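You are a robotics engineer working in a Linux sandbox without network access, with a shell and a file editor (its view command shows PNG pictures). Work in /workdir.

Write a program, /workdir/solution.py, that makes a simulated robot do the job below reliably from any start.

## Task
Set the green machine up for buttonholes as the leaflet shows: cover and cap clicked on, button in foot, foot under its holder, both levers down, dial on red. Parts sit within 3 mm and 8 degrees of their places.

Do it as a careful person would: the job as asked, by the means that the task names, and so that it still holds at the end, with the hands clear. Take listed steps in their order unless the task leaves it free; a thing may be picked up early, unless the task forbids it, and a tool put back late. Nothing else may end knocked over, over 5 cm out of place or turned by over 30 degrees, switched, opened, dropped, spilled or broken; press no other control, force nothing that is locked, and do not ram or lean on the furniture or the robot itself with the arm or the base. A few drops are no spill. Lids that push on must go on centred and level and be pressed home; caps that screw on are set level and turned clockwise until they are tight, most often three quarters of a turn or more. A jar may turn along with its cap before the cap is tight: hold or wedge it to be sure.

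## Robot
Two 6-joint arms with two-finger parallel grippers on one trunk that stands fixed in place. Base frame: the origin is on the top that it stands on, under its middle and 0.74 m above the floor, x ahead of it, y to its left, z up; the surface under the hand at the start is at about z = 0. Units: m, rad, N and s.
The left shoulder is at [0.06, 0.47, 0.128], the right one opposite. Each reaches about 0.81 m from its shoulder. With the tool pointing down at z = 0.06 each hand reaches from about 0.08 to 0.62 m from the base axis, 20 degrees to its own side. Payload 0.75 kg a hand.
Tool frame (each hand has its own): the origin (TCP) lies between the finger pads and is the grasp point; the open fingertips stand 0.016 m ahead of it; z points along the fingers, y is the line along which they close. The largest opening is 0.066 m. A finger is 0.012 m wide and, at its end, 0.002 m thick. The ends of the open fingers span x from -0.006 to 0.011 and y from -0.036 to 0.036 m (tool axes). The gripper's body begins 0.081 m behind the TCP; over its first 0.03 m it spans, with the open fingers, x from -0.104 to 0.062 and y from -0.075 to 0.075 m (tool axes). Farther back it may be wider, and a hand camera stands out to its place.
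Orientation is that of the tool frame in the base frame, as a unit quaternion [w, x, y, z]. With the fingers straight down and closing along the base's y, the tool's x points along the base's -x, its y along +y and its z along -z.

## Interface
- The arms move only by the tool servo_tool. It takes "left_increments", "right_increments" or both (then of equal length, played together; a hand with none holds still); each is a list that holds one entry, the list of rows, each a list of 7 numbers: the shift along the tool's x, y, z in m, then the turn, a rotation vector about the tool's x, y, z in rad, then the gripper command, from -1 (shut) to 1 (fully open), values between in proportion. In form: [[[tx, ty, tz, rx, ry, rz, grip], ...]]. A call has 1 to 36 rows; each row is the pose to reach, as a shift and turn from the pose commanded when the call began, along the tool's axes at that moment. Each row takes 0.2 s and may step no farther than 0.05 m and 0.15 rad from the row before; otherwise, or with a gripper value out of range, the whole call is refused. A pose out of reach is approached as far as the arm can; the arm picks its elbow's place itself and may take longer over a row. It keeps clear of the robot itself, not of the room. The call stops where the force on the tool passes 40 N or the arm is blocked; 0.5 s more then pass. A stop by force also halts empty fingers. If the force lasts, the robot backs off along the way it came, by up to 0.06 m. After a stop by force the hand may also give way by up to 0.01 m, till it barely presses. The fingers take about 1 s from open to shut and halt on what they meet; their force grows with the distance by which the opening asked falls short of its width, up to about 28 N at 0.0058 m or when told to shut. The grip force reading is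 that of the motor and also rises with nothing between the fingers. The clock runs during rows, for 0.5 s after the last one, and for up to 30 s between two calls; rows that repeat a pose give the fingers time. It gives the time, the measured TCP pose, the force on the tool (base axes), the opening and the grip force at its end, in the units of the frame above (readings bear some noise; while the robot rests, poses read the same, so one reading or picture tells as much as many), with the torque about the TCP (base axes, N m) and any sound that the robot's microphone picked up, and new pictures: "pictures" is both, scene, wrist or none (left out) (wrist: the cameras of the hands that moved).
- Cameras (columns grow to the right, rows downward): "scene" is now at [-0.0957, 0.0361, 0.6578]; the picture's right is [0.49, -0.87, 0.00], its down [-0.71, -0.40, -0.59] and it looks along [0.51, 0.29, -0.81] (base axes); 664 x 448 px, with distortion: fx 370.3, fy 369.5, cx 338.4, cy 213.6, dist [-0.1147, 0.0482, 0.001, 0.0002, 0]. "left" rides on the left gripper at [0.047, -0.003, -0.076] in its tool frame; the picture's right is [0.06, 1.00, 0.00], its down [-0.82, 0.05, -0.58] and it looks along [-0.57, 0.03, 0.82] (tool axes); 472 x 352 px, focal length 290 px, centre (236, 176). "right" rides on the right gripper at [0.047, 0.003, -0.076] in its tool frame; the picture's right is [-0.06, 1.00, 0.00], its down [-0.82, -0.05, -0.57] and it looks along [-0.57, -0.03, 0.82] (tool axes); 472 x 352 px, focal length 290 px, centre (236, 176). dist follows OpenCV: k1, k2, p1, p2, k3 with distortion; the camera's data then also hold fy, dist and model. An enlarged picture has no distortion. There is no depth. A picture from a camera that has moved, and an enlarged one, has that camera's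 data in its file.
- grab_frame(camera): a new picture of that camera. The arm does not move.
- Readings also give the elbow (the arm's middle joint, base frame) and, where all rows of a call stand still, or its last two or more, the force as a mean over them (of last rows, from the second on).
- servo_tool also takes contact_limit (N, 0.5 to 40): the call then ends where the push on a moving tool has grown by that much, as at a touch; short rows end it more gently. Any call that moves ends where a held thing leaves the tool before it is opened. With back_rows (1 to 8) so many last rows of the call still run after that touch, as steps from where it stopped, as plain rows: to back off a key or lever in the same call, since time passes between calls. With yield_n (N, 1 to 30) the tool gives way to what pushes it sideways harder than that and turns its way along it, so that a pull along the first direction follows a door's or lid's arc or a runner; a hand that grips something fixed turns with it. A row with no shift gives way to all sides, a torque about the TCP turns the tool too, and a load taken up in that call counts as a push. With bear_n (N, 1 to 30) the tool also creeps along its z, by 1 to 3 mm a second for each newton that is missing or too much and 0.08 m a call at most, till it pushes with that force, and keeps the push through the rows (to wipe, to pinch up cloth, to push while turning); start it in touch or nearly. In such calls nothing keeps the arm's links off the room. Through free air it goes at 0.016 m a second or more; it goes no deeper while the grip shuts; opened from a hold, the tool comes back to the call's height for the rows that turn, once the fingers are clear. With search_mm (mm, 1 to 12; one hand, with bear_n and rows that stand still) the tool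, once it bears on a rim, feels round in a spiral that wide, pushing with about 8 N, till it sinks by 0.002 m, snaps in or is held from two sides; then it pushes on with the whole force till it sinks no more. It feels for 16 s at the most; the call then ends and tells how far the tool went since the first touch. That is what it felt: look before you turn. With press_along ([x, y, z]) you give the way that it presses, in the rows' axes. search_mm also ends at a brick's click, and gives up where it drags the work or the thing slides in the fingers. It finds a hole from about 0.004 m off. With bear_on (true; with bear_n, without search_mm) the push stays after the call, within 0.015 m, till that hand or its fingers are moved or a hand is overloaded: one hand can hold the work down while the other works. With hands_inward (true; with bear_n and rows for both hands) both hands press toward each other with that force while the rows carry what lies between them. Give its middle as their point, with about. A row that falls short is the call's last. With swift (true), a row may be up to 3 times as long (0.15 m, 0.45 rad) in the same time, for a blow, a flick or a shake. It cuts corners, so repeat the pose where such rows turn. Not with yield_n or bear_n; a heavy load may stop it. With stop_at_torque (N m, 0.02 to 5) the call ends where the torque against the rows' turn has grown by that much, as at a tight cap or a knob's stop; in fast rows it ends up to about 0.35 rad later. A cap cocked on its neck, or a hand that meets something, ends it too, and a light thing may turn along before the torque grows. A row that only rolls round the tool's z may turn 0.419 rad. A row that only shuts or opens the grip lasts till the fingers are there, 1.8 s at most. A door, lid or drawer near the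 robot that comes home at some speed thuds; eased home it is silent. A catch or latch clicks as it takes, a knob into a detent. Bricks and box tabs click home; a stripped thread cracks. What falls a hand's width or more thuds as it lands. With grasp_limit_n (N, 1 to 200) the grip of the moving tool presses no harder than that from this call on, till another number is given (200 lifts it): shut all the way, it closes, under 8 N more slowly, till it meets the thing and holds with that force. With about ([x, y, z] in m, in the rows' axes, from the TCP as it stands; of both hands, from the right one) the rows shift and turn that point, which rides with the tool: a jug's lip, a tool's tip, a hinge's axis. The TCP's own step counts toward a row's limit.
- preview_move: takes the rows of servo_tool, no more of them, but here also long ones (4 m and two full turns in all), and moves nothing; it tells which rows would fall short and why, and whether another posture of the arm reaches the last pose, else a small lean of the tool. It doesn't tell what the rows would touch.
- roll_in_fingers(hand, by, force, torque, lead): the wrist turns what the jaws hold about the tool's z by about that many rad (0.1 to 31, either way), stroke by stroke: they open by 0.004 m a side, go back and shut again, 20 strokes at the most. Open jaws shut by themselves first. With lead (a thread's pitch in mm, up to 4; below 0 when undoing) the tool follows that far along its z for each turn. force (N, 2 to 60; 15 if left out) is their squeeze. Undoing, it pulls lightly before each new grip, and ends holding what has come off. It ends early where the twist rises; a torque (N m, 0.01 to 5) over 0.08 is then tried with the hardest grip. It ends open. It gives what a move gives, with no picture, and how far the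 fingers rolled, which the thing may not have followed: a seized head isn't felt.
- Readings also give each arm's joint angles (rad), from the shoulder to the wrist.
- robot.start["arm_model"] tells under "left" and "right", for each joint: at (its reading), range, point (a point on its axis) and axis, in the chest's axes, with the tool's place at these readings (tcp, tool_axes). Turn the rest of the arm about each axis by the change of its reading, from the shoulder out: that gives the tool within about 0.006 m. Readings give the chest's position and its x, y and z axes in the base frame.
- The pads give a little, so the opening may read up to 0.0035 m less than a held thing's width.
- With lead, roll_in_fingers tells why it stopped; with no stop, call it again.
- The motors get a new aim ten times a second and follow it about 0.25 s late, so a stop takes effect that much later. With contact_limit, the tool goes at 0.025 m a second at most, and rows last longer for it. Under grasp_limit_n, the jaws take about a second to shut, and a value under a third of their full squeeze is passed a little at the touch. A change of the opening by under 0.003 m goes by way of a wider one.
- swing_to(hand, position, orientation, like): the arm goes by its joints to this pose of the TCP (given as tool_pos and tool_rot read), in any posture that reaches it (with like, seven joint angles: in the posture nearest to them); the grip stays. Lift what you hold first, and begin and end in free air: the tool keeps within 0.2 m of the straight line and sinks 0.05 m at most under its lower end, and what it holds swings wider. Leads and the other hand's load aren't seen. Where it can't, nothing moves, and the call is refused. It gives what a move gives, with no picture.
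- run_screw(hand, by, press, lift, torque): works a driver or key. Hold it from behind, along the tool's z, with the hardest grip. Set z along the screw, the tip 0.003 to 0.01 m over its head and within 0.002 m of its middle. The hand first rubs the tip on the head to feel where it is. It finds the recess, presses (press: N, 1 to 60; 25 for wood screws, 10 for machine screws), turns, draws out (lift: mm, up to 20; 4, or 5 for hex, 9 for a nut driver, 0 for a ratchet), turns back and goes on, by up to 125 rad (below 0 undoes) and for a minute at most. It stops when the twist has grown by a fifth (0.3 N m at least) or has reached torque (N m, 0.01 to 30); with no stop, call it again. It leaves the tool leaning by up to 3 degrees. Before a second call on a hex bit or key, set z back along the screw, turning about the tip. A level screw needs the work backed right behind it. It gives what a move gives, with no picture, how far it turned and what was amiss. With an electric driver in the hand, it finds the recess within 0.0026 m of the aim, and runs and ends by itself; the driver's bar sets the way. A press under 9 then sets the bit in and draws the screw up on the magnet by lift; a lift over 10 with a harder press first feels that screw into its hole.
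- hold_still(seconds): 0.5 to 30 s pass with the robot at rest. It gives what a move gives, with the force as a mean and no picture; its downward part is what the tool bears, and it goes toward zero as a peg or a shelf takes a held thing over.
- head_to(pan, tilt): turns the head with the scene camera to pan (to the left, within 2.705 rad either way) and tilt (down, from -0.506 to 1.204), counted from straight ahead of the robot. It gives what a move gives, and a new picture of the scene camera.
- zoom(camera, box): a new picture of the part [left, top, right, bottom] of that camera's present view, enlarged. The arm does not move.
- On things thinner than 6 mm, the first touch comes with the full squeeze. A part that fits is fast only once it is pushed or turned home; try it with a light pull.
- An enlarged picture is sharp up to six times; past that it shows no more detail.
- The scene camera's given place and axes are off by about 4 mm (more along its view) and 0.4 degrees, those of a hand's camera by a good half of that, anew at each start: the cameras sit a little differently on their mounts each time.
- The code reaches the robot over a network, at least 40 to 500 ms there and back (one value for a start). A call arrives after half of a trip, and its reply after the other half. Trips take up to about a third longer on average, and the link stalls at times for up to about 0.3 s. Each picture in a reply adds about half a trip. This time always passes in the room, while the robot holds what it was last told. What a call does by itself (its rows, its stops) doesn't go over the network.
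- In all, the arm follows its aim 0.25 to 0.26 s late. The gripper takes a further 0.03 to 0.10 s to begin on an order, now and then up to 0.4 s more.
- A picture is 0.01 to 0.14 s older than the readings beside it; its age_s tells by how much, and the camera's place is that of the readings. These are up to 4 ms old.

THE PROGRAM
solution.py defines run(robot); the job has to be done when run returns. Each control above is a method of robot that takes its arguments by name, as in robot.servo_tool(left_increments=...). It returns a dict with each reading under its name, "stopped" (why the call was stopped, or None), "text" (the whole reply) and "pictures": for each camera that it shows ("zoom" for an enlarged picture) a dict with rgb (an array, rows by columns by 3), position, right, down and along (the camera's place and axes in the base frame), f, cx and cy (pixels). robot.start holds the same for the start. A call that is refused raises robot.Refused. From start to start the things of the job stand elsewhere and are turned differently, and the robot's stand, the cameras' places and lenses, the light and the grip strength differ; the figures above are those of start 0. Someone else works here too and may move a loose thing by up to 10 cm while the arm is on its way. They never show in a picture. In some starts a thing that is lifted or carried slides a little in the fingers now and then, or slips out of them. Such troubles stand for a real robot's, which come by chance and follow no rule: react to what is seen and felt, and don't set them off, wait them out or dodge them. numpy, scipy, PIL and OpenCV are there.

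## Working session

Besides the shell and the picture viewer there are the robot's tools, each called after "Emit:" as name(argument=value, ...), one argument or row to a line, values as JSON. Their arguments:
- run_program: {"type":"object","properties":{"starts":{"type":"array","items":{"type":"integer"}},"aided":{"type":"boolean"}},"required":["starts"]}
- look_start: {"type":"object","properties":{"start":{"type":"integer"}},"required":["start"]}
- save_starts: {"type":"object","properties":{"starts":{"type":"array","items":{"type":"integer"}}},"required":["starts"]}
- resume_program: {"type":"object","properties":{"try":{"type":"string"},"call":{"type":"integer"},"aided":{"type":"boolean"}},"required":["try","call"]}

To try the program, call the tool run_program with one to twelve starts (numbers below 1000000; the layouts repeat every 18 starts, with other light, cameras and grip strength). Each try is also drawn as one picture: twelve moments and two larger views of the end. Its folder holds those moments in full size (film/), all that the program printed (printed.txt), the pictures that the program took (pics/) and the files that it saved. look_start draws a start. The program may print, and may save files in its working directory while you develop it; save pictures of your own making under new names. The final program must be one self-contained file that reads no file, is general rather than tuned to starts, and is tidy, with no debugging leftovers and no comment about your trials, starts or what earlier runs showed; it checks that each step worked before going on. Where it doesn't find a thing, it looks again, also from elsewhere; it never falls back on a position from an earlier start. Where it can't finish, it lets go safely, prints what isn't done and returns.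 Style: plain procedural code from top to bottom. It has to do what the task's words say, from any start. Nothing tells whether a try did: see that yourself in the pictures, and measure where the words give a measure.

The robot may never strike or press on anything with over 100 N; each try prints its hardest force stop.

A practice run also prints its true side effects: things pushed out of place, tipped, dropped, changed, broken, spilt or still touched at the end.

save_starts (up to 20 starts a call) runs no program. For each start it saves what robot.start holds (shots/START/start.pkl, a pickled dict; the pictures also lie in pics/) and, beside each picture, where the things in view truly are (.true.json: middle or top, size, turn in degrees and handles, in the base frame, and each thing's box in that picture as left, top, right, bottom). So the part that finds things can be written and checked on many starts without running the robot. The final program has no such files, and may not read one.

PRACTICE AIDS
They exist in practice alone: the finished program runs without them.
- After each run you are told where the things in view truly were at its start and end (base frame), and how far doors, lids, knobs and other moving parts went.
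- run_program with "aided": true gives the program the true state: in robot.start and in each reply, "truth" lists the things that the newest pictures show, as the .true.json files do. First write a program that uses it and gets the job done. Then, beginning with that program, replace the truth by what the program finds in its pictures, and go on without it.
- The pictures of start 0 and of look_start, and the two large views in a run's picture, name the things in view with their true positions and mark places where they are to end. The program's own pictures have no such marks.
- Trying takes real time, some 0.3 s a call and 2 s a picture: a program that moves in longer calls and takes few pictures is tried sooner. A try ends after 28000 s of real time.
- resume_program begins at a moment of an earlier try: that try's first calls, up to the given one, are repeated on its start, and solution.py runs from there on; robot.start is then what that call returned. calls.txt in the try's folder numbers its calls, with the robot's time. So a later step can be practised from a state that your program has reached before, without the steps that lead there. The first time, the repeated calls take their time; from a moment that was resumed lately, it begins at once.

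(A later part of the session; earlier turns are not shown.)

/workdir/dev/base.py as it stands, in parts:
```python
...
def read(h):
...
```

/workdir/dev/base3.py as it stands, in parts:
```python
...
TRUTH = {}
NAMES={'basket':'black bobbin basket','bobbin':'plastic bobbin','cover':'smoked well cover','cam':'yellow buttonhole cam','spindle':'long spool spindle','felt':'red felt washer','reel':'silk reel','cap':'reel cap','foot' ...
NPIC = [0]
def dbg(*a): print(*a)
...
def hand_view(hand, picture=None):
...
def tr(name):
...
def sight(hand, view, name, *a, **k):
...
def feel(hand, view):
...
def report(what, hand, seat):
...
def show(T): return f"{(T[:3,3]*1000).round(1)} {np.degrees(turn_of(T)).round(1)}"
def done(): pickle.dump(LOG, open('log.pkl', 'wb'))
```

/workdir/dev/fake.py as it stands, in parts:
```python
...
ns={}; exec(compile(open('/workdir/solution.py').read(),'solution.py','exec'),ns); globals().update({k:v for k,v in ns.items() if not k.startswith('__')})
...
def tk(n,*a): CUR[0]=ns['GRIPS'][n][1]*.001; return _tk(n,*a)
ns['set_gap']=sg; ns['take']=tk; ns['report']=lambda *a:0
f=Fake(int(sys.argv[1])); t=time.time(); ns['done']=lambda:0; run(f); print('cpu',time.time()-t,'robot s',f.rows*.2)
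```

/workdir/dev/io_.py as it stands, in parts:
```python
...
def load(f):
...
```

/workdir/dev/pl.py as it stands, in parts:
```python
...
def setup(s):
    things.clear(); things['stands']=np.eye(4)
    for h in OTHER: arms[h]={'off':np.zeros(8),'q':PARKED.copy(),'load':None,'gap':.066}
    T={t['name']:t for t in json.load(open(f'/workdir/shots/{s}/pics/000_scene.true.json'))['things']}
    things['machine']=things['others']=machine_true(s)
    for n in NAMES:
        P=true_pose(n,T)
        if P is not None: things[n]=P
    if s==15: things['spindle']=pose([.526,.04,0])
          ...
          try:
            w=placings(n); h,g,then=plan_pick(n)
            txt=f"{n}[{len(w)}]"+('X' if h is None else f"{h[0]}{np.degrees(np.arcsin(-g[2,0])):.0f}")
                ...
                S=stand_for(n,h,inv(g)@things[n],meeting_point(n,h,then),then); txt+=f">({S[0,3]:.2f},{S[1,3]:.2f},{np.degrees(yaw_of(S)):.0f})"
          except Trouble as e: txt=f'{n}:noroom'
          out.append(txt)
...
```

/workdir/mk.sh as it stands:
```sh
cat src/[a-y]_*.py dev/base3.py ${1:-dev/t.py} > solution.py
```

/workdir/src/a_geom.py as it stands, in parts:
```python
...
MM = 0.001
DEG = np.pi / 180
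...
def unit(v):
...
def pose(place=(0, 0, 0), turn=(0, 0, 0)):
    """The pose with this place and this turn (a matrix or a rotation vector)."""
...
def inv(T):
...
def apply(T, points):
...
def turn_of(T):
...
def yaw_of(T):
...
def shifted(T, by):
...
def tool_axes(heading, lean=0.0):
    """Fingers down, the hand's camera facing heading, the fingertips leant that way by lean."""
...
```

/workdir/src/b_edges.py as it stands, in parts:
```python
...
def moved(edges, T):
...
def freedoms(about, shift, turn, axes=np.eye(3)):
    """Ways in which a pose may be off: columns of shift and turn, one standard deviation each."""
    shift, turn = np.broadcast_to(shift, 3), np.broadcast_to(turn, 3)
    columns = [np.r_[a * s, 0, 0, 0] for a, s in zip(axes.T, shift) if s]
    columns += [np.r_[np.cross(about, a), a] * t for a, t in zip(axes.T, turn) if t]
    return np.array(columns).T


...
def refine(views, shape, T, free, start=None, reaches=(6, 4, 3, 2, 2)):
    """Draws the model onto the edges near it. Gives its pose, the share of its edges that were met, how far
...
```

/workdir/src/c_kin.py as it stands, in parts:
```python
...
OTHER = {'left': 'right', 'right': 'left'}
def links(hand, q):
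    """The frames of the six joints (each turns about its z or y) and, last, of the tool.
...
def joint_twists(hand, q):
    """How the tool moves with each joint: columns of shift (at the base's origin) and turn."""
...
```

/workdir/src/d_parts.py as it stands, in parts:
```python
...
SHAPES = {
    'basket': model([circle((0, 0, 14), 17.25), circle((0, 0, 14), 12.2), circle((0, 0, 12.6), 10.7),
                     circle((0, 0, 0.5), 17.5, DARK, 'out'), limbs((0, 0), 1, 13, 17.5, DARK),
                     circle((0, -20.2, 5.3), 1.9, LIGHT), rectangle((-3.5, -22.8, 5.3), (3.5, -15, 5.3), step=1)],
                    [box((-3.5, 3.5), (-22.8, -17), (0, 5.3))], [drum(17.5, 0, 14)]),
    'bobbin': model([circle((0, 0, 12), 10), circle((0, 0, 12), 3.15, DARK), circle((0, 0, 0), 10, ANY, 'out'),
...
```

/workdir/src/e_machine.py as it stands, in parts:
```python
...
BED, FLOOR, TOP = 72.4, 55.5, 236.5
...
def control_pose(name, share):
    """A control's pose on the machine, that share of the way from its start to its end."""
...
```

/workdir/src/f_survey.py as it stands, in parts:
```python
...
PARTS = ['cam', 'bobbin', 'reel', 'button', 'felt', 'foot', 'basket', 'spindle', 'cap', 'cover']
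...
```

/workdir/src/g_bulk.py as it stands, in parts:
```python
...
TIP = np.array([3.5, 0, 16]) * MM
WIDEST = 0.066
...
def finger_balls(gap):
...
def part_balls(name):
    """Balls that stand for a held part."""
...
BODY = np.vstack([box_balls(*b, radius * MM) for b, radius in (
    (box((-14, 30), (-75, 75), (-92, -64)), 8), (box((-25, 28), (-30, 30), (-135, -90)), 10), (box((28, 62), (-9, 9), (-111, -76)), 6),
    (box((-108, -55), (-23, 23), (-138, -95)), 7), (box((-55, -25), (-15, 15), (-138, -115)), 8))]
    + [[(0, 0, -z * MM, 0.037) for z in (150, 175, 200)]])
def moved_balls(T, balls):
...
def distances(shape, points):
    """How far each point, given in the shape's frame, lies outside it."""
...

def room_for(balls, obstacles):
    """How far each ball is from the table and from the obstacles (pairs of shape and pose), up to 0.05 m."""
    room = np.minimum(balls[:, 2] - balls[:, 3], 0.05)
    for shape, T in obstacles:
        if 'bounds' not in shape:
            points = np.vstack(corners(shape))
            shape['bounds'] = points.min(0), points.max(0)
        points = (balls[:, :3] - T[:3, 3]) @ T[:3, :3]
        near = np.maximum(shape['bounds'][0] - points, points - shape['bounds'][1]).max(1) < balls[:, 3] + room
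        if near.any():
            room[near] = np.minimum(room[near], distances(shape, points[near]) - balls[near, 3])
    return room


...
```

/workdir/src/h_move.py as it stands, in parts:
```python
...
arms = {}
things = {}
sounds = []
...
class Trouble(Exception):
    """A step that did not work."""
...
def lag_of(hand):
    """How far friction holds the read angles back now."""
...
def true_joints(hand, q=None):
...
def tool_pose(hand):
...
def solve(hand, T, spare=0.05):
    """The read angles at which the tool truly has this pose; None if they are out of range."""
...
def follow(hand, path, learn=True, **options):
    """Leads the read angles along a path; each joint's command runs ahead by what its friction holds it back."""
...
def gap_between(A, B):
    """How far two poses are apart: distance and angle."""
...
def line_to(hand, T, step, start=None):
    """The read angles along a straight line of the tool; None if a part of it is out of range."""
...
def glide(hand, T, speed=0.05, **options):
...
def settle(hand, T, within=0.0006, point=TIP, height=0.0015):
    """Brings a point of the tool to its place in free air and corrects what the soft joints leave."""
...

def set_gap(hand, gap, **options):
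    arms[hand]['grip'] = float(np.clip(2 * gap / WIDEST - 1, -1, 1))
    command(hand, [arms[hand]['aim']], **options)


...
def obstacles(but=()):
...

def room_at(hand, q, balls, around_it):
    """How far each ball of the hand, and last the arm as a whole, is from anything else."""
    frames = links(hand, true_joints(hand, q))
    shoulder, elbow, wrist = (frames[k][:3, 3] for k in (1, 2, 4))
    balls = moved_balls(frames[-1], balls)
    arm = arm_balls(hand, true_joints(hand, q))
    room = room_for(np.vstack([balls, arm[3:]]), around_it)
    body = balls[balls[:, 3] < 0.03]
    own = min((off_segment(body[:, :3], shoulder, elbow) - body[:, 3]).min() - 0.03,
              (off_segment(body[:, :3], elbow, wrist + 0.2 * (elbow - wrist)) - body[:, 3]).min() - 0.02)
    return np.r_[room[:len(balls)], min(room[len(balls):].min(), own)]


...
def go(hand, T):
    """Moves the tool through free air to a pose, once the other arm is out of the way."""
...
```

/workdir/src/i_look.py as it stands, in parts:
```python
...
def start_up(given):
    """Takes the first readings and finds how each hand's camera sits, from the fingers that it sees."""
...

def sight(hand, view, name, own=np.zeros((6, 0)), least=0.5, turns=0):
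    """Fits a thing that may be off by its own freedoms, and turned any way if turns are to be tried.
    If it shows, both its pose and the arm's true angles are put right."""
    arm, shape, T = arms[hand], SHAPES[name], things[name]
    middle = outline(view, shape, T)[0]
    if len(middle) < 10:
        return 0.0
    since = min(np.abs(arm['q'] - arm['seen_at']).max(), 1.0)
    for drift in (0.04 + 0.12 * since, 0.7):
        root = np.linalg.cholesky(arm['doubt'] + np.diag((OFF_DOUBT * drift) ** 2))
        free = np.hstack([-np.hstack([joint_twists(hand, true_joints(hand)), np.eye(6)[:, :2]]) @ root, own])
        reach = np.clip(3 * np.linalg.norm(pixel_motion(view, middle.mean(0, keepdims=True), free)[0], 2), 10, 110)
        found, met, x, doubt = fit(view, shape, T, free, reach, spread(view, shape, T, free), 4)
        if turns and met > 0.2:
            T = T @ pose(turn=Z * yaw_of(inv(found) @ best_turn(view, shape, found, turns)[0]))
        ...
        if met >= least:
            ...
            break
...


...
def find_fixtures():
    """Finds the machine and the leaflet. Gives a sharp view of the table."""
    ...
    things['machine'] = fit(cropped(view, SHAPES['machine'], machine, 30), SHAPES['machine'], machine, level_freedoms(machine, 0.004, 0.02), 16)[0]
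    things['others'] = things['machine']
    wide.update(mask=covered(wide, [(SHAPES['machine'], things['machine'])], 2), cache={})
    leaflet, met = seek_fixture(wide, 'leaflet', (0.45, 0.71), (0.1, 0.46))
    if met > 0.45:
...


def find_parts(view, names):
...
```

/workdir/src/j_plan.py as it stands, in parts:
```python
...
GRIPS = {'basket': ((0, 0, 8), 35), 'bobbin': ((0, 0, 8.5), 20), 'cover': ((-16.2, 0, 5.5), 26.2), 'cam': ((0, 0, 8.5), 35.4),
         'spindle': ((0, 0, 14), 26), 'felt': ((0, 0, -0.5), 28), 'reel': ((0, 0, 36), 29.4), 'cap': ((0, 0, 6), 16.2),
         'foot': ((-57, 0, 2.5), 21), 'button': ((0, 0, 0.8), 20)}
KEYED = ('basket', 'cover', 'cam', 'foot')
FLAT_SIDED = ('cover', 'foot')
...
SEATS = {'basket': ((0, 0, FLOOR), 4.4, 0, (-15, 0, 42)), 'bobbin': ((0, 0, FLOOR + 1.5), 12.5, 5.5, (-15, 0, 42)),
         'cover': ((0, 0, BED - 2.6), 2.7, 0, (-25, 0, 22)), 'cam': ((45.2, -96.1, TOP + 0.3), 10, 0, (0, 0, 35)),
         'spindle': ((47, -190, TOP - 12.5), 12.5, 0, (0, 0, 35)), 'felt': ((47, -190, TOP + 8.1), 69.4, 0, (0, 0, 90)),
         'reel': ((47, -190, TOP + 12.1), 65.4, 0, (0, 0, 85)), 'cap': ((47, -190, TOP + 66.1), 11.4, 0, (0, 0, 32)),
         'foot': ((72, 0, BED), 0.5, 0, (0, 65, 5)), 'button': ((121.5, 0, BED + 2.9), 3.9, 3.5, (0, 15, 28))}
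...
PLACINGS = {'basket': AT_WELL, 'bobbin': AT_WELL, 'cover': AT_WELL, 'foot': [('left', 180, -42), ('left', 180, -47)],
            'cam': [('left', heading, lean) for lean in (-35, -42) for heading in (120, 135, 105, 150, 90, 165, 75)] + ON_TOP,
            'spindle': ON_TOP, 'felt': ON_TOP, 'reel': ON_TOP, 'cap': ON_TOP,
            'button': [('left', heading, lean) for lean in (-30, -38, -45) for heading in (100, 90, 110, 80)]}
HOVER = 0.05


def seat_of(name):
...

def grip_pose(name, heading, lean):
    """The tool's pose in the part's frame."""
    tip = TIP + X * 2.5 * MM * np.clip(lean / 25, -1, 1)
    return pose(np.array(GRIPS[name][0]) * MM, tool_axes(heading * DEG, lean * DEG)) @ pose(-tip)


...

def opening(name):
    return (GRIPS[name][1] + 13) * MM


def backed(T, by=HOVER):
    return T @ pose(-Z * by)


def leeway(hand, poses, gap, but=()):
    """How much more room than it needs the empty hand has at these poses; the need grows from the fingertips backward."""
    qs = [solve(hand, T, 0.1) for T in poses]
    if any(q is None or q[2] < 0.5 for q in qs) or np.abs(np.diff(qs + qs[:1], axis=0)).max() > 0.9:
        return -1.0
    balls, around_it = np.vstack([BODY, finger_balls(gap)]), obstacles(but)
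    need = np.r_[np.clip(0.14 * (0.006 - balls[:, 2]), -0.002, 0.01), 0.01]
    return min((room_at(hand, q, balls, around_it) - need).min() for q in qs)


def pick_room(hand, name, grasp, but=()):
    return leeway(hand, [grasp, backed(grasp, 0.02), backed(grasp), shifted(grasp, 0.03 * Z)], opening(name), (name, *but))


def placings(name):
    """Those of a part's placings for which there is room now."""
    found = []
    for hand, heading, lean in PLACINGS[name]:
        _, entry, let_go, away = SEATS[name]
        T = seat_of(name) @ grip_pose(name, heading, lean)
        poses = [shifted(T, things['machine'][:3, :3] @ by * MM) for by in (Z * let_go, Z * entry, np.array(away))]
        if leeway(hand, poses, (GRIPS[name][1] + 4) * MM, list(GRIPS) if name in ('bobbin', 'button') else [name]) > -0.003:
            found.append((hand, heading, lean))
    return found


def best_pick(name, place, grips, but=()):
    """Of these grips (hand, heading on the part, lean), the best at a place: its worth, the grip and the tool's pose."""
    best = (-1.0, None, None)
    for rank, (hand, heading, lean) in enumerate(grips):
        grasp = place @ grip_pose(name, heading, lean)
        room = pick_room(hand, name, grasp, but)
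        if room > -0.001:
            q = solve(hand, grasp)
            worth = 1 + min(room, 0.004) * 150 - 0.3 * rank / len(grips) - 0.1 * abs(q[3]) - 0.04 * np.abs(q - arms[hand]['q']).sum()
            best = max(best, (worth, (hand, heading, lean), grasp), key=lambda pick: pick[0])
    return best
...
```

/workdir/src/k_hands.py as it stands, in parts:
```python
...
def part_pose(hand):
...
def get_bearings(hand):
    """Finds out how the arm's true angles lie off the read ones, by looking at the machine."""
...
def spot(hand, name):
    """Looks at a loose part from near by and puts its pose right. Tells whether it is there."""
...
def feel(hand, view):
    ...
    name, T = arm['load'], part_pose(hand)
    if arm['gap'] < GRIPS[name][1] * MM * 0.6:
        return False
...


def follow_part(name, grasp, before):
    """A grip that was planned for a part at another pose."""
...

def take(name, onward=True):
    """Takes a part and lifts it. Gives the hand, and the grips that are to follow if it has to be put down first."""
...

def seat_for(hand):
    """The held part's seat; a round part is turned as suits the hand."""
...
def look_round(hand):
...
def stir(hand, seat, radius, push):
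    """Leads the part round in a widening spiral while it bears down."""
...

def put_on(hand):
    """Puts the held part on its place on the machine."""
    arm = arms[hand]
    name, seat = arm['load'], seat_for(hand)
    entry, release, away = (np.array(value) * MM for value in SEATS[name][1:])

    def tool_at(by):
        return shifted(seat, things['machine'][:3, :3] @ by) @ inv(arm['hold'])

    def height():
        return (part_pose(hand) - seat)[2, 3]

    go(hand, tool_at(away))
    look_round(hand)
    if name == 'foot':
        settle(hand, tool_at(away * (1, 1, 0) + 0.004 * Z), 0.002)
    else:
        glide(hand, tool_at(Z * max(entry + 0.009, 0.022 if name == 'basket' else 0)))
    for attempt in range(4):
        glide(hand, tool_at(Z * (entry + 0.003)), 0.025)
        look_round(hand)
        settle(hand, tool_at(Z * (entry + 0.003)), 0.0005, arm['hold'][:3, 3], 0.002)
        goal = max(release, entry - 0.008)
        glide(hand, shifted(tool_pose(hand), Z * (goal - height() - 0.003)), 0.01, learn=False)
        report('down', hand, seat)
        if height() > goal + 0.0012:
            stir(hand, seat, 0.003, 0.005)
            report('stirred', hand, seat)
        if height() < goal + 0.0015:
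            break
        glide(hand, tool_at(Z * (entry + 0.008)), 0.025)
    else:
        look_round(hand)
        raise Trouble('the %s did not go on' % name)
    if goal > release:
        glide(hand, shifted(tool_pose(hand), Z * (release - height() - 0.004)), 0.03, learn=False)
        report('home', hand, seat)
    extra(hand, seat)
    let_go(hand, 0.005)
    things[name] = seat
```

View /workdir/pics/m.png

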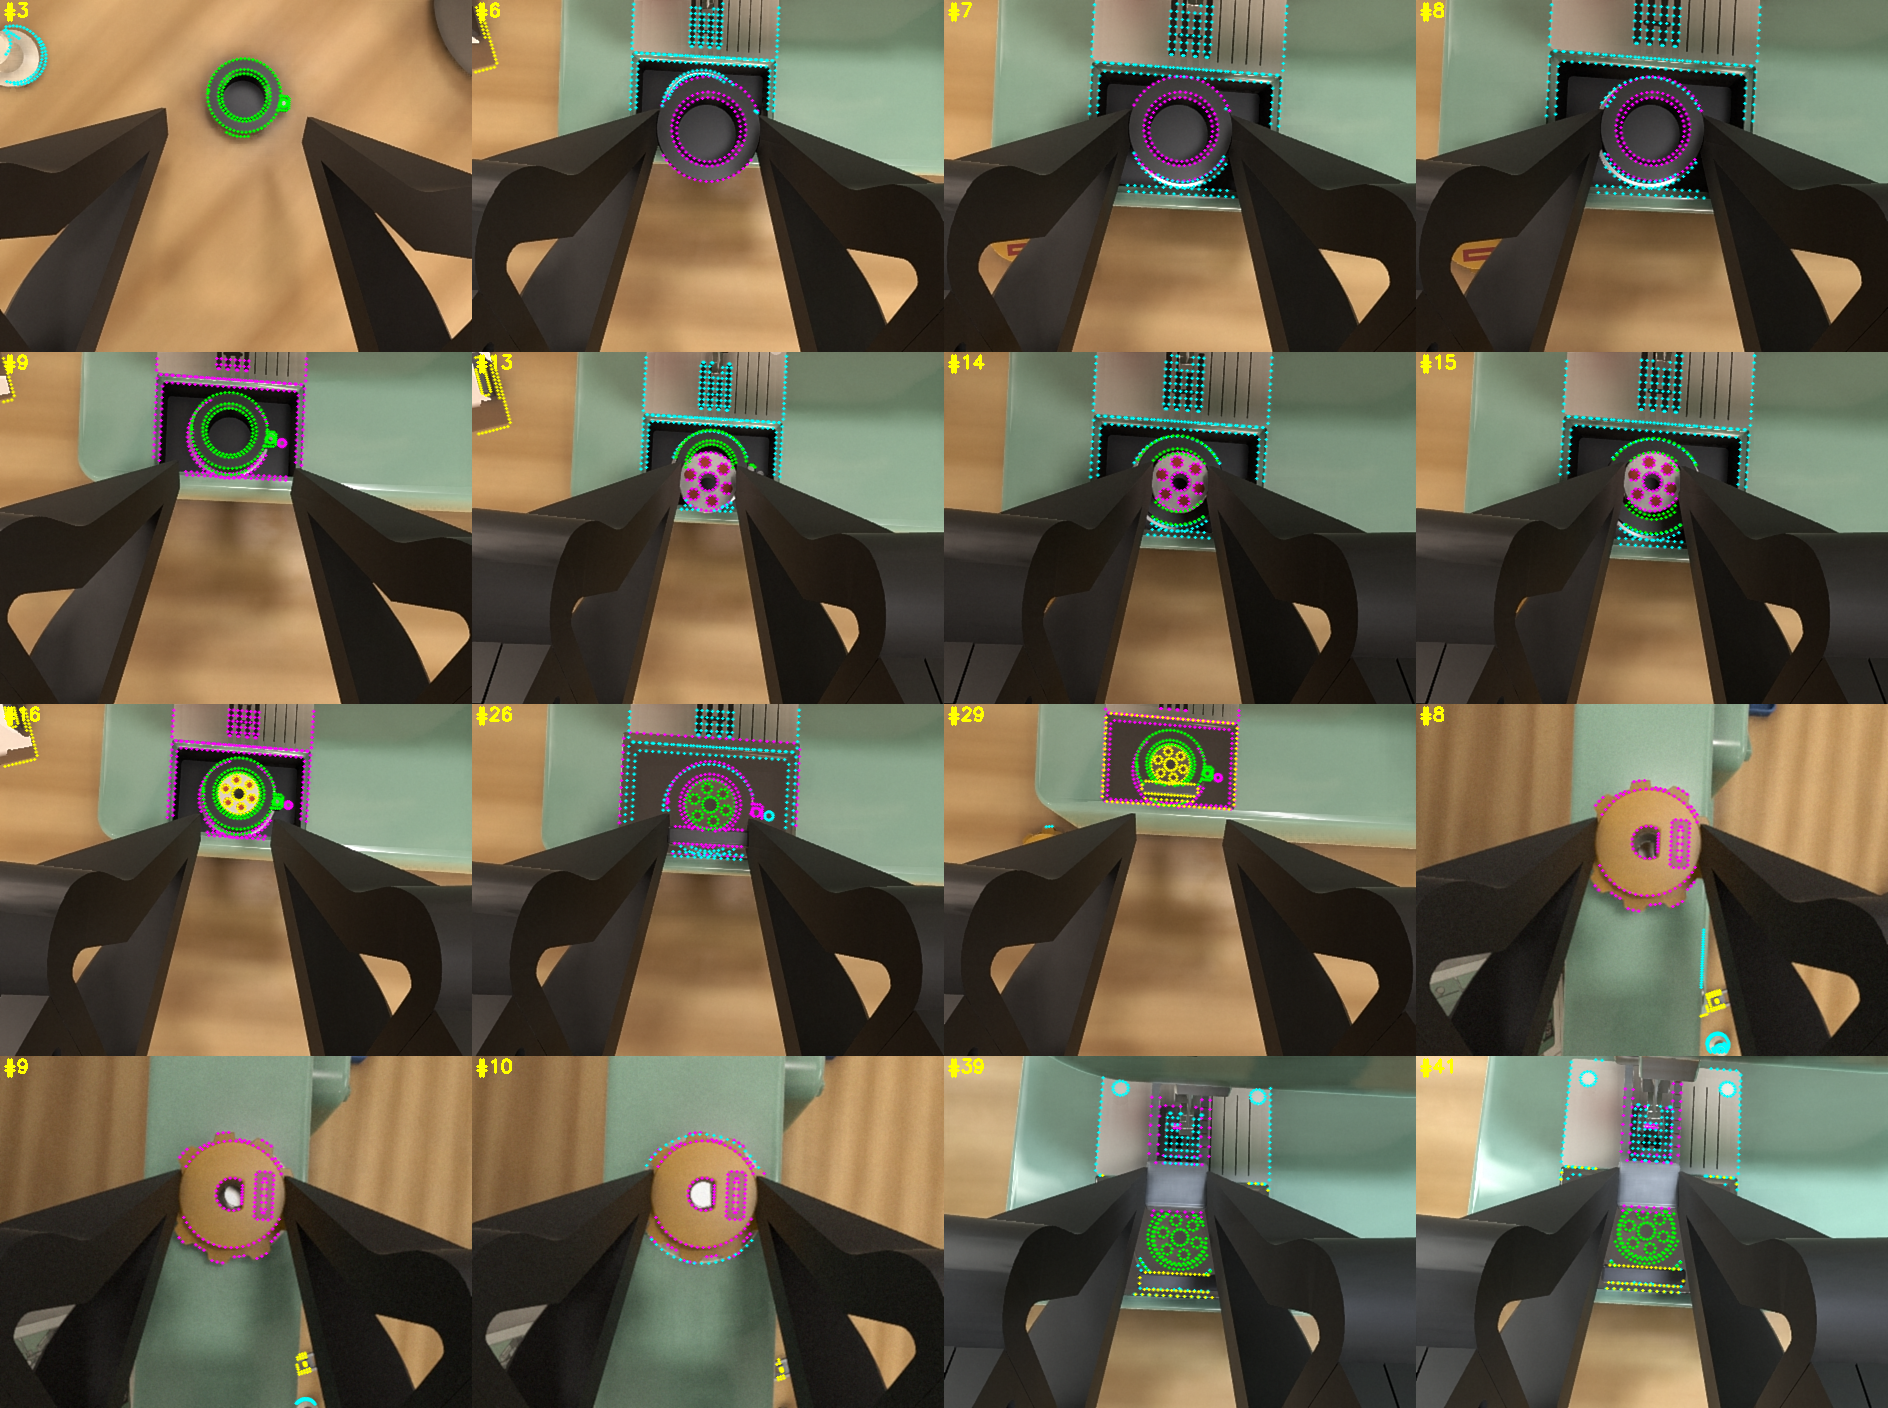

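```bash
cd /workdir; cat > dev/near.py <<'E'
# python near.py RUN : closest approach of the hand to the controls per command
from vw import *
L=pickle.load(open(f'/workdir/runs/{sys.argv[1]}/log.pkl','rb')); last=None
for e in L:
    if e['kind']=='pic': last=e; continue
    if last is None or last['hand']!=e['hand']: continue
    h=e['hand']; arms[h]=dict(last['arm2'] if 'arm2' in last else last['arm']); M=last['things']['machine']
    b=np.vstack([BODY,finger_balls(e['gap'])]); prev=e['q0']; best=(1,)
    for a in e['aims']:
        B=moved_balls(links(h,true_joints(h,a))[-1],b)
        for n in ('trip','lifter','dial'):
            r=distances(SHAPES[n],apply(inv(M@control_pose(n,0)),B[:,:3]))-B[:,3]; best=min(best,(r.min(),n,tuple((b[r.argmin(),:3]*1000).round())))
    if best[0]<0.008: print('after pic',last['n'],best)
E
python dev/near.py 015_start0
python - <<'E'
p='src/g_bulk.py'; s=open(p).read()
s=s.replace('''def room_for(balls, obstacles):''','''def room_for(balls, obstacles, table=0.0):''').replace("room = np.minimum(balls[:, 2] - balls[:, 3], 0.05)","room = np.minimum(balls[:, 2] - balls[:, 3] - table, 0.05)")
open(p,'w').write(s)
p='src/h_move.py'; s=open(p).read()
s=s.replace("def room_at(hand, q, balls, around_it):","def room_at(hand, q, balls, around_it, table=0.0):").replace("np.vstack([balls, arm[3:]]), around_it)","np.vstack([balls, arm[3:]]), around_it, table)")
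s=s.replace('''def set_gap(''','''def dip_step(hand, point, depth):
    """The turn of the shoulder alone that lowers a point of the tool by depth, and how far it takes it sideways."""
    twist = joint_twists(hand, true_joints(hand))[:, 1]
    motion = twist[:3] + np.cross(twist[3:], apply(tool_pose(hand), point))
    return np.eye(6)[1] * depth / -motion[2], motion * (1, 1, 0) * depth / -motion[2]


def dip(hand, point, depth):
    """Lowers the tool a little with one joint, which keeps its line best."""
    step, count = dip_step(hand, point, depth)[0], int(depth / 0.002) + 1
    return follow(hand, [arms[hand]['q'] + step * (k + 1) / count for k in range(count)], learn=False)


def set_gap(''')
open(p,'w').write(s)
p='src/i_look.py'; s=open(p).read()
s=s.replace("    things['others'] = things['machine']\n","    things['others'] = things['machine']\n    things.update({name: things['machine'] @ control_pose(name, 0) for name in ('lifter', 'trip', 'dial')})\n")
s=s.replace("def sight(hand, view, name, own=np.zeros((6, 0)), least=0.5, turns=0):","def sight(hand, view, name, own=np.zeros((6, 0)), least=0.5, turns=0):")
open(p,'w').write(s)
p='src/b_edges.py'; s=open(p).read()
s=s.replace("    return np.array(columns).T\n","    return np.array(columns).reshape(-1, 6).T\n")
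open(p,'w').write(s)

p='src/j_plan.py'; s=open(p).read()
s=s.replace("'foot': ((-57, 0, 2.5), 21)","'foot': ((-57, 0, 3.5), 21)")
s=s.replace("KEYED = (","""OTHER_GRIPS = {'foot': [((-18, 0, 0.8), 21), ((26, 0, 0.8), 21)], 'spindle': [((0, 0, 72), 5.4)]}
KEYED = (""")
s=s.replace('''def grip_pose(name, heading, lean):
    """The tool's pose in the part's frame."""
    tip = TIP + X * 2.5 * MM * np.clip(lean / 25, -1, 1)
    return pose(np.array(GRIPS[name][0]) * MM, tool_axes(heading * DEG, lean * DEG)) @ pose(-tip)
''','''def tip_pose(point, heading, lean):
    """The tool's pose with the lowest part of the fingertips at a point (mm, degrees)."""
    tip = TIP + X * 2.5 * MM * np.clip(lean / 25, -1, 1)
    return pose(np.array(point) * MM, tool_axes(heading * DEG, lean * DEG)) @ pose(-tip)
''')
a=s.index('def opening('); 
s=s[:a]+'''def backed(T, by=HOVER):
    return T @ pose(-Z * by)


def leeway(hand, poses, gap, but=()):
    """How much more room than it needs the empty hand has at these poses; the need grows from the fingertips backward."""
    qs = [solve(hand, T, 0.1) for T in poses]
    if any(q is None or q[2] < 0.5 for q in qs) or np.abs(np.diff(qs + qs[:1], axis=0)[:-1]).max(initial=0) > 0.9:
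        return -1.0
    balls, around_it = np.vstack([BODY, finger_balls(gap)]), obstacles(but)
    need = np.r_[np.clip(0.14 * (0.01 - balls[:, 2]), 0, 0.01), 0.01]
    return min((room_at(hand, q, balls, around_it, -0.007) - need).min() for q in qs)


def pick_room(hand, name, grasp, width, but=()):
    return leeway(hand, [grasp, backed(grasp, 0.02), backed(grasp), shifted(grasp, 0.03 * Z)], width + SPARE_GAP, (name, *but))


def placings(name):
    """Those of a part's placings for which there is room now."""
    (point, width), (_, entry, release, away), found = GRIPS[name], SEATS[name], []
    for hand, heading, lean in PLACINGS[name]:
        T = seat_of(name) @ tip_pose(point, heading, lean)
        poses = [shifted(T, things['machine'][:3, :3] @ by * MM) for by in (Z * release, Z * entry, np.array(away))]
        if leeway(hand, poses, (width + 4) * MM, [name] + BENEATH.get(name, [])) > -0.004:
            found.append((hand, heading, lean))
    return found


def best_pick(name, place, grips, but=()):
    """Of these grips (hand, heading on the part, lean, point, width), the best at a place; with its worth."""
    best = (-1.0, None)
    for rank, (hand, heading, lean, point, width) in enumerate(grips):
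        grasp = place @ tip_pose(point, heading, lean)
        room = pick_room(hand, name, grasp, width * MM, but)
        if room > -0.001:
            q = solve(hand, grasp)
            worth = 1 + min(room, 0.004) * 150 - 0.3 * rank / len(grips) - 0.1 * abs(q[3]) - 0.04 * np.abs(q - arms[hand]['q']).sum()
            pick = {'hand': hand, 'grasp': grasp, 'point': np.array(point) * MM, 'width': width * MM, 'grip': grips[rank]}
            best = max(best, (worth, pick), key=lambda find: find[0])
    return best


def fitting_grips(name):
    """The grips on a part with which it can be put on the machine."""
    ways = placings(name)
    if not ways:
        raise Trouble('no room to put the %s on the machine' % name)
    if name not in KEYED:
        ways = [(hand, heading, lean) for hand, lean in dict.fromkeys(way[::2] for way in ways) for heading in range(0, 360, 15)]
    return [way + GRIPS[name] for way in ways]


def free_places(name, near):
    """Poses at which a part could stand on the table, clear of the rest, the nearest to a point first."""
    places, around_it = np.mgrid[0.1:0.42:0.03, -0.15:0.46:0.03, 0:1].reshape(3, -1).T, obstacles([name])
    places = places[room_for(np.column_stack([places + 0.005 * Z, np.zeros(len(places))]), around_it, -1) > 0.045]
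    for place in places[np.argsort(np.linalg.norm(places - near, axis=1))]:
        for turn in (0, -45, 45, -90, 90) if name in KEYED else (0,):
            T = pose(place, Z * turn * DEG)
            if room_for(moved_balls(T, part_balls(name)), around_it, -1).min() > 0.02:
                yield T


def stand_for(name, hand, hold, width, then):
    """Where a part that is held so can be put down and, if grips are given, be taken again with one of them."""
    near = (0.25, 0.36, 0) if not then else (0.19, -0.03, 0) if 'right' in (hand, then[0][0]) else (0.22, 0.2, 0)
    for _, T in zip(range(120), free_places(name, near)):
        turns = [T] if name in KEYED else [T @ pose(turn=Z * a * DEG) for a in range(0, 360, 30)]
        room, T = max(((min(pick_room(hand, name, turn @ inv(hold), width), 0.002), turn) for turn in turns), key=lambda find: find[0])
        if room > 0 and (not then or best_pick(name, T, then)[0] > 0.9):
            return T
    return None


def plan_pick(name, then):
    """A grip for a part: one of the wanted ones if it can be had, else one from which they can be reached."""
    pick = best_pick(name, things[name], then)[1]
    if pick:
        return {**pick, 'fits': True}
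    for spot_on_it in [GRIPS[name]] + OTHER_GRIPS.get(name, []):
        for hand in OTHER:
            grips = [(hand, heading, lean, *spot_on_it) for lean in (-12, 0, -25, 15, -38, 30)
                     for heading in ((0, 180) if name in FLAT_SIDED else range(0, 360, 20))]
            while pick := best_pick(name, things[name], grips)[1]:
                if stand_for(name, hand, inv(pick['grasp']) @ things[name], pick['width'], then) is not None:
                    return {**pick, 'fits': False}
                grips = [grip for grip in grips if grip[2] != pick['grip'][2]]
    return None
'''
s=s.replace("HOVER = 0.05\n","BENEATH = {'bobbin': ['basket'], 'felt': ['spindle'], 'button': ['foot']}\nHOVER, SPARE_GAP = 0.05, 0.013\n")
s=s.replace("""[('left', heading, lean) for lean in (-30, -38, -45) for heading in (100, 90, 110, 80)]}""","""[('left', heading, lean) for lean in (-35, -27, -43) for heading in (100, 90, 110, 80, 120)]
            + [('left', heading, lean) for lean in (25, 18, 33) for heading in (-80, -70, -90, -60)]}""")
s=s.replace("'cam': ((45.2, -96.1, TOP + 0.3), 10, 0, (0, 0, 35))","'cam': ((45.2, -96.1, TOP + 0.3), 10, 0, (0, 0, 30))")
open(p,'w').write(s)

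p='src/k_hands.py'; s=open(p).read()
s=s.replace("if arm['gap'] < GRIPS[name][1] * MM * 0.6:","if arm['gap'] < arm['width'] * 0.5:")
a=s.index('def take('); b=s.index('def seat_for')
s=s[:a]+'''def take(name, then):
    """Takes a part and lifts it. Gives the hand, and whether it holds the part with one of the wanted grips."""
    for _ in range(6):
        pick = plan_pick(name, then)
        if pick is None:
            raise Trouble('no room to take the ' + name)
        hand, grasp, width = pick['hand'], pick['grasp'], pick['width']
        arm, planned = arms[hand], things[name]
        arm['grip'] = 2 * (width + SPARE_GAP) / WIDEST - 1
        go(hand, backed(grasp))
        if not spot(hand, name):
            raise Trouble('the %s is not where it was' % name)
        moved_to = follow_part(name, grasp, planned)
        if np.dot(gap_between(moved_to, grasp), (1, 0.05)) > 0.02 or pick_room(hand, name, moved_to, width) < -0.003:
            continue
        glide(hand, backed(moved_to, 0.022))
        spot(hand, name)
        grasp = follow_part(name, grasp, planned)
        settle(hand, backed(grasp, 0.012), 0.001)
        glide(hand, grasp, 0.03)
        settle(hand, grasp, 0.001)
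        hold = inv(tool_pose(hand)) @ things[name]
        set_gap(hand, 0)
        if abs(arm['gap'] - width + 0.001) < 0.003:
            arm.update(load=name, width=width, hold=shifted(hold, -Y * apply(hold, pick['point'])[1]))
            glide(hand, shifted(tool_pose(hand), 0.03 * Z))
            feel(hand, hand_view(hand))
            return hand, pick['fits']
        set_gap(hand, width + SPARE_GAP)
        glide(hand, backed(grasp))
    raise Trouble('the %s could not be taken' % name)


# ---------------------------------------------------------------- putting it down

def let_go(hand, wider):
    """Opens the fingers and draws them back."""
    arm = arms[hand]
    things[arm['load']] = part_pose(hand)
    set_gap(hand, arm['width'] + wider)
    arm['load'] = None
    start = tool_pose(hand)
    follow(hand, line_to(hand, backed(start, 0.01), 0.004) + line_to(hand, backed(start, 0.045), 0.01, backed(start, 0.01)))


def put_down(hand, then):
    """Stands the held part on the table, where it can be taken with one of those grips."""
    arm = arms[hand]
    name = arm['load']
    place = stand_for(name, hand, arm['hold'], arm['width'], then)
    if place is None:
        raise Trouble('no room to put the %s down' % name)
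    go(hand, shifted(place, 0.03 * Z) @ inv(arm['hold']))
    feel(hand, hand_view(hand))
    settle(hand, shifted(place, 0.005 * Z) @ inv(arm['hold']), 0.003)
    dip(hand, arm['hold'][:3, 3], part_pose(hand)[2, 3] + 0.002)
    report('stood', hand, place)
    let_go(hand, SPARE_GAP)
    things[name] = pose(things[name][:3, 3] * (1, 1, 0), Z * yaw_of(things[name]))
    if not spot(hand, name):
        raise Trouble('the %s does not stand where it was put' % name)


def fetch(name):
    """Takes a part so that it can be put on the machine. Gives the hand."""
    for _ in range(4):
        then = fitting_grips(name)
        hand, fits = take(name, then)
        if fits:
            return hand
        put_down(hand, then)
    raise Trouble('no fitting grip on the ' + name)


'''+s[b:]
a=s.index('def put_on(')
s=s[:a]+'''def put_on(hand):
    """Puts the held part on its place on the machine."""
    arm = arms[hand]
    name, seat = arm['load'], seat_for(hand)
    entry, release, away = (np.array(value) * MM for value in SEATS[name][1:])
    away = things['machine'][:3, :3] @ away

    def tool_at(by):
        return shifted(seat, by) @ inv(arm['hold'])

    def height():
        return (part_pose(hand) - seat)[2, 3]

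    if seat[2, 3] > 0.2:
        away = away - unit(tool_at(0)[:3, 2] * (1, 1, 0)) * (0.055 if name == 'cam' else 0.04)
    go(hand, tool_at(away))
    look_round(hand)
    if name == 'foot':
        settle(hand, tool_at(away * (1, 1, 0) + 0.004 * Z), 0.002)
    else:
        glide(hand, tool_at(Z * max(entry + 0.009, 0.022 if name == 'basket' else 0)))
    for attempt in range(4):
        glide(hand, tool_at(Z * (entry + 0.003)), 0.025)
        look_round(hand)
        point, goal = arm['hold'][:3, 3], max(release, entry - 0.006)
        settle(hand, tool_at(Z * (entry + 0.003) - dip_step(hand, point, height() - entry)[1]), 0.0005, point, 0.002)
        report('over', hand, seat)
        dip(hand, point, height() - goal + (0.002 if name != 'button' else 0))
        report('down', hand, seat)
        if height() > goal + 0.0012 and name not in ('foot', 'button'):
            stir(hand, seat, 0.003, 0.005)
            report('stirred', hand, seat)
        if height() < goal + 0.0015 or name in ('foot', 'button'):
            break
        glide(hand, tool_at(Z * (entry + 0.008)), 0.025)
    else:
        look_round(hand)
        raise Trouble('the %s did not go on' % name)
    if goal > release:
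        glide(hand, tool_at(Z * (release - 0.003)), 0.03, learn=False)
        report('home', hand, seat)
    extra(hand, seat)
    let_go(hand, 0.005)
    things[name] = seat
    if name in ('cam', 'spindle', 'felt', 'reel'):
        edges = SHAPES[name]['edges'][:56 if name == 'cam' else None]
        SHAPES['machine'] = {**SHAPES['machine'], 'edges': np.vstack([SHAPES['machine']['edges'], moved(edges, inv(things['machine']) @ seat)])}
'''
open(p,'w').write(s)
E
cat > src/l_controls.py <<'E'


# ---------------------------------------------------------------- the levers and the dial

def read_control(hand, name):
    """Looks how far a control has gone, as a share of its way; None if it does not show."""
    view = hand_view(hand)
    sight(hand, view, 'machine')
    view['screens'] = [(shape, T) for shape, T in view['screens'] if shape is not SHAPES[name]]
    best = (0.0, None)
    for share in np.linspace(0, 1, 21):
        T = things['machine'] @ control_pose(name, share)
        way = things['machine'] @ control_pose(name, share + 0.025) @ inv(T)
        free = np.column_stack([np.r_[way[:3, 3], turn_of(way)], freedoms(T[:3, 3], 0.0005, 0)])
        _, met, x, _ = refine([view], SHAPES[name], T, free, None, (4, 3, 2))
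        best = max(best, (met, share + 0.025 * x[0]), key=lambda find: find[0])
    report_control(name, best)
    if best[0] < 0.45:
        return None
    things[name] = things['machine'] @ control_pose(name, best[1])
    return best[1]


def best_hold(name, holds, gap, shares):
    """Of these hands and tool poses on a control, that with most room all along the control's way."""
    def room(hand, hold):
        poses = [things['machine'] @ control_pose(name, share) @ hold for share in shares]
        poses = [backed(poses[0])] + poses + [backed(poses[-1])]
        return min(leeway(hand, poses, gap, [name]), 0.001)

    hand, hold = max(holds, key=lambda way: room(*way))
    if room(hand, hold) < -0.004:
        raise Trouble('no room to work the ' + name)
    return hand, hold


def sweep(hand, name, hold, first, last, count):
    """Leads the tool along with a control."""
    path = [solve(hand, things['machine'] @ control_pose(name, share) @ hold, 0) for share in np.linspace(first, last, count)]
    follow(hand, [q for q in path if q is not None], learn=False)


def work(name, holds, gap, first_over, more_over):
    """Brings a control to its end: the fingers go to it, lead it along, draw back, and the camera checks it."""
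    share = 0.0
    for attempt in range(4):
        hand, hold = best_hold(name, holds, gap, np.linspace(share, 1, 5))
        arms[hand]['grip'] = 2 * gap / WIDEST - 1
        go(hand, backed(things[name] @ hold, 0.045))
        share = read_control(hand, name) or share
        settle(hand, backed(things[name] @ hold, 0.018), 0.001)
        glide(hand, things[name] @ hold, 0.025, learn=False)
        look_round_control(hand, name)
        if name == 'dial':
            set_gap(hand, 0)
        sweep(hand, name, hold, share, 1 + first_over + attempt * more_over, 24)
        look_round_control(hand, name)
        if name == 'dial':
            set_gap(hand, gap)
        end = things['machine'] @ control_pose(name, 1) @ hold
        glide(hand, end, 0.025, learn=False)
        glide(hand, backed(end, 0.045))
        things[name] = things['machine'] @ control_pose(name, 1)
        seen = read_control(hand, name)
        if seen is not None and seen > 0.96:
            return
        share = seen or 0.0
    raise Trouble('the %s did not reach its end' % name)


def facing(roll, heading=0, pitch=0):
    """Tool axes that point at the machine's front, the camera on top and then rolled clockwise by roll (degrees)."""
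    return (pose(turn=Z * heading * DEG) @ pose(turn=Y * pitch * DEG) @ pose(turn=X * roll * DEG))[:3, :3] @ tool_axes(np.pi, -np.pi / 2)


def lower_lifter():
    gap = 0.024
    holds = [(hand, pose(np.array([2, -40, 10.2]) * MM, facing(90 * side - 8, heading, 3)) @ pose(-TIP - Y * side * -gap / 2))
             for side in (-1, 1) for hand, heading in (('left', -8), ('right', 8))]
    work('lifter', holds, gap, 0.18, 0.12)


def lower_trip():
    holds = [('left', tip_pose((78, 36, 139.5), heading, lean)) for lean in (-45, -38, -55) for heading in (100, 110, 90, 125)]
    holds += [('left', tip_pose((78, 36, 139.5), heading, lean)) for lean in (30, 20) for heading in (-80, -65, -90)]
    work('trip', holds, 0.0, 0.25, 0.2)


def turn_dial():
    holds = [('right', pose((0.01, 0, 0), facing(roll)) @ pose(-TIP * Z)) for roll in (0, 180)]
    work('dial', holds, 0.024, 0.02, 0.03)
E
cat >> dev/base3.py <<'E'
def report_control(name, best):
    full = {'lifter': 'cream lifter lever', 'trip': 'red trip lever', 'dial': 'green pattern dial'}[name]
    dbg(f"  #{NPIC[0]-1} control {name} met {best[0]:.2f} share {best[1]} truth {TRUTH.get(full, {}).get('now')}")
E
cat > dev/t.py <<'E'
def look_round_control(hand, name):
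    keep = things[name]; read_control(hand, name); things[name] = keep; dbg('   lag', lag_of(hand) * 1000, 'gap', arms[hand]['gap'])
def extra(hand, seat):
    arm = arms[hand]; name = arm['load']
    look_round(hand); report('seen', hand, seat)
    if name in ('cover', 'cap'):
        for d in (0.006, 0.012, 0.018, 0.026):
            if any('snap' in s or 'click' in s for s in sounds[-3:]): break
            glide(hand, shifted(seat, -Z * d) @ inv(arm['hold']), 0.02, learn=False); report(f'press {d}', hand, seat)
        look_round(hand)
        glide(hand, tool_pose(hand), learn=False)
def run(given):
  try:
    start_up(given)
    find_parts(find_fixtures(), PARTS)
    dbg('found', [n for n in PARTS if n not in things], show(things['machine']))
    k = int(round(things['basket'][0, 3] * 100))
    todo = ['cam', 'spindle', 'felt', 'reel', 'cap'] if k in (6, 7, 19, 20) else ['cover', 'foot', 'lifter', 'button', 'trip', 'dial']
    get_bearings('left'); get_bearings('right')
    for name in todo:
        dbg('==', name)
        try:
            if name in GRIPS:
                hand = fetch(name); put_on(hand)
                view = hand_view(hand); sight(hand, view, 'machine'); dbg('  end', tr(name), 'seat', seat_of(name)[:3, 3] * 1000)
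            else: {'lifter': lower_lifter, 'trip': lower_trip, 'dial': turn_dial}[name]()
        except Trouble as e:
            dbg('TROUBLE', e)
            for hand, arm in arms.items():
                if arm['load']: let_go(hand, 0.01)
  except Exception: dbg(traceback.format_exc())
  finally: done()
E
python - <<'E'
p='/workdir/dev/pl.py'; s=open(p).read()
a=s.index("            w=placings"); b=s.index("          except Trouble")
s=s[:a]+'''            then=fitting_grips(n); p=plan_pick(n,then)
            txt=f"{n}[{len(placings(n))}]"+('X' if p is None else f"{p['hand'][0]}{p['grip'][2]}"+('' if p['grip'][3]==GRIPS[n][0] else '*'))
            if p and not p['fits']:
                S=stand_for(n,p['hand'],inv(p['grasp'])@things[n],p['width'],then); txt+=f">({S[0,3]:.2f},{S[1,3]:.2f},{np.degrees(yaw_of(S)):.0f})"
'''+s[b:]
s=s.replace("    for n in NAMES:","    things.update({n:things['machine']@control_pose(n,0) for n in ('lifter','trip','dial')})\n    for n in NAMES:")
open(p,'w').write(s)
p='/workdir/dev/fake.py'; s=open(p).read()
s=s.replace("ns['report']=lambda *a:0","ns['report']=lambda *a:0; ns['read_control']=lambda h,n: 1.0 if ns['gap_between'](ns['things'][n],ns['things']['machine']@ns['control_pose'](n,1))==(0,0) or np.allclose(ns['things'][n],ns['things']['machine']@ns['control_pose'](n,1)) else 0.0")
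open(p,'w').write(s)
E
sh mk.sh; cd dev; (python pl.py 3 7 9 15 16 17 > /tmp/a.txt 2>&1 &) ; cd ..;  timeout 500 python dev/fake.py 2; cat /tmp/a.txt
```

```text
after pic 17 (np.float64(0.003219229202616649), 'trip', (np.float64(-103.0), np.float64(-18.0), np.float64(-100.0)))
after pic 18 (np.float64(-0.0013661350002963403), 'trip', (np.float64(-103.0), np.float64(-18.0), np.float64(-100.0)))
after pic 18 (np.float64(-0.0026540096771904284), 'trip', (np.float64(-103.0), np.float64(-18.0), np.float64(-111.0)))
after pic 18 (np.float64(-0.001937724043107659), 'trip', (np.float64(-103.0), np.float64(-18.0), np.float64(-111.0)))
after pic 18 (np.float64(-0.0027366205901196853), 'trip', (np.float64(-103.0), np.float64(-18.0), np.float64(-111.0)))
after pic 18 (np.float64(-0.00314470770936802), 'trip', (np.float64(-103.0), np.float64(-18.0), np.float64(-111.0)))
after pic 18 (np.float64(-0.00314470770936802), 'trip', (np.float64(-103.0), np.float64(-18.0), np.float64(-111.0)))
after pic 18 (np.float64(-0.0050885002273061706), 'trip', (np.float64(-103.0), np.float64(-18.0), np.float64(-100.0)))
found [] [303.9  32.    0. ] [ 0.   0.  -0.1]
== cover
  end  seat [303.9  32.   69.8]
== foot
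  end  seat [375.9  31.9  72.4]
== lifter
TROUBLE no room to work the lifter
== button
  end  seat [425.4  31.8  75.3]
== trip
   lag [ -0.6 -12.9  -1.1  -0.7  -0.8   0.4] gap 0.0
   lag [ -0.7 -13.1  -1.   -0.8  -0.8   0.5] gap 0.0
== dial
   lag [  0.8 -12.1  -2.2   0.9  -1.4  -0.6] gap 0.024
   lag [  0.8 -12.1  -2.2   0.9  -1.4  -0.6] gap 0.0
cpu 53.763258934020996 robot s 238.20000000000002
3 basket[2]l-35 bobbin[2]l-35 cover[3]l-35 cam[20]l-35 spindle[12]r-32 felt[12]l-12>(0.19,-0.03,180) reel[12]l-12>(0.19,-0.03,0) cap[12]r-25 foot[2]l-12*>(0.22,0.21,0) button[2]l-35 7s
7 basket[2]l-35 bobbin[2]l-35 cover[3]l-35 cam[20]l0>(0.25,0.24,-45) spindle[12]l-12>(0.19,-0.03,30) felt[12]l-12>(0.19,-0.03,120) reel[12]r-25 cap[12]l0>(0.19,-0.03,0) foot[2]l15*>(0.22,0.21,0) button[2]l-35 11s
9 basket[1]l-35 bobbin[1]l-35 cover[3]l-35 cam[20]l-35 spindle[12]r-25 felt[12]l-12>(0.19,-0.03,150) reel[12]r-25 cap[12]r-32 foot[2]l-25*>(0.22,0.21,0) button:noroom 5s
15 basket[2]l-35 bobbin[2]l-35 cover[3]l-12>(0.22,0.15,-90) cam[20]l-35 spindle[12]l30*>(0.19,-0.03,-90) felt[12]l-12>(0.19,-0.03,120) reel[12]l-12>(0.19,-0.03,0) cap[12]r-25 foot[2]l-42 button[2]l-35 9s
16 basket[2]l-12>(0.25,0.21,0) bobbin[2]l-35 cover[3]l-35 cam[15]l-42 spindle[12]l-12>(0.19,-0.09,90) felt[12]l-12>(0.19,-0.09,0) reel[12]r-25 cap[12]r-25 foot[2]l-42 button:noroom 8s
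17 basket[2]l-35 bobbin[2]l-35 cover[3]l0>(0.22,0.21,45) cam[20]l-35 spindle[12]r-25 felt[12]l-12>(0.19,-0.03,120) reel[12]l-12>(0.19,-0.03,60) cap[12]l-12>(0.19,-0.03,30) foot[2]l-38*>(0.22,0.21,-90) button[2]l-35 10s
```

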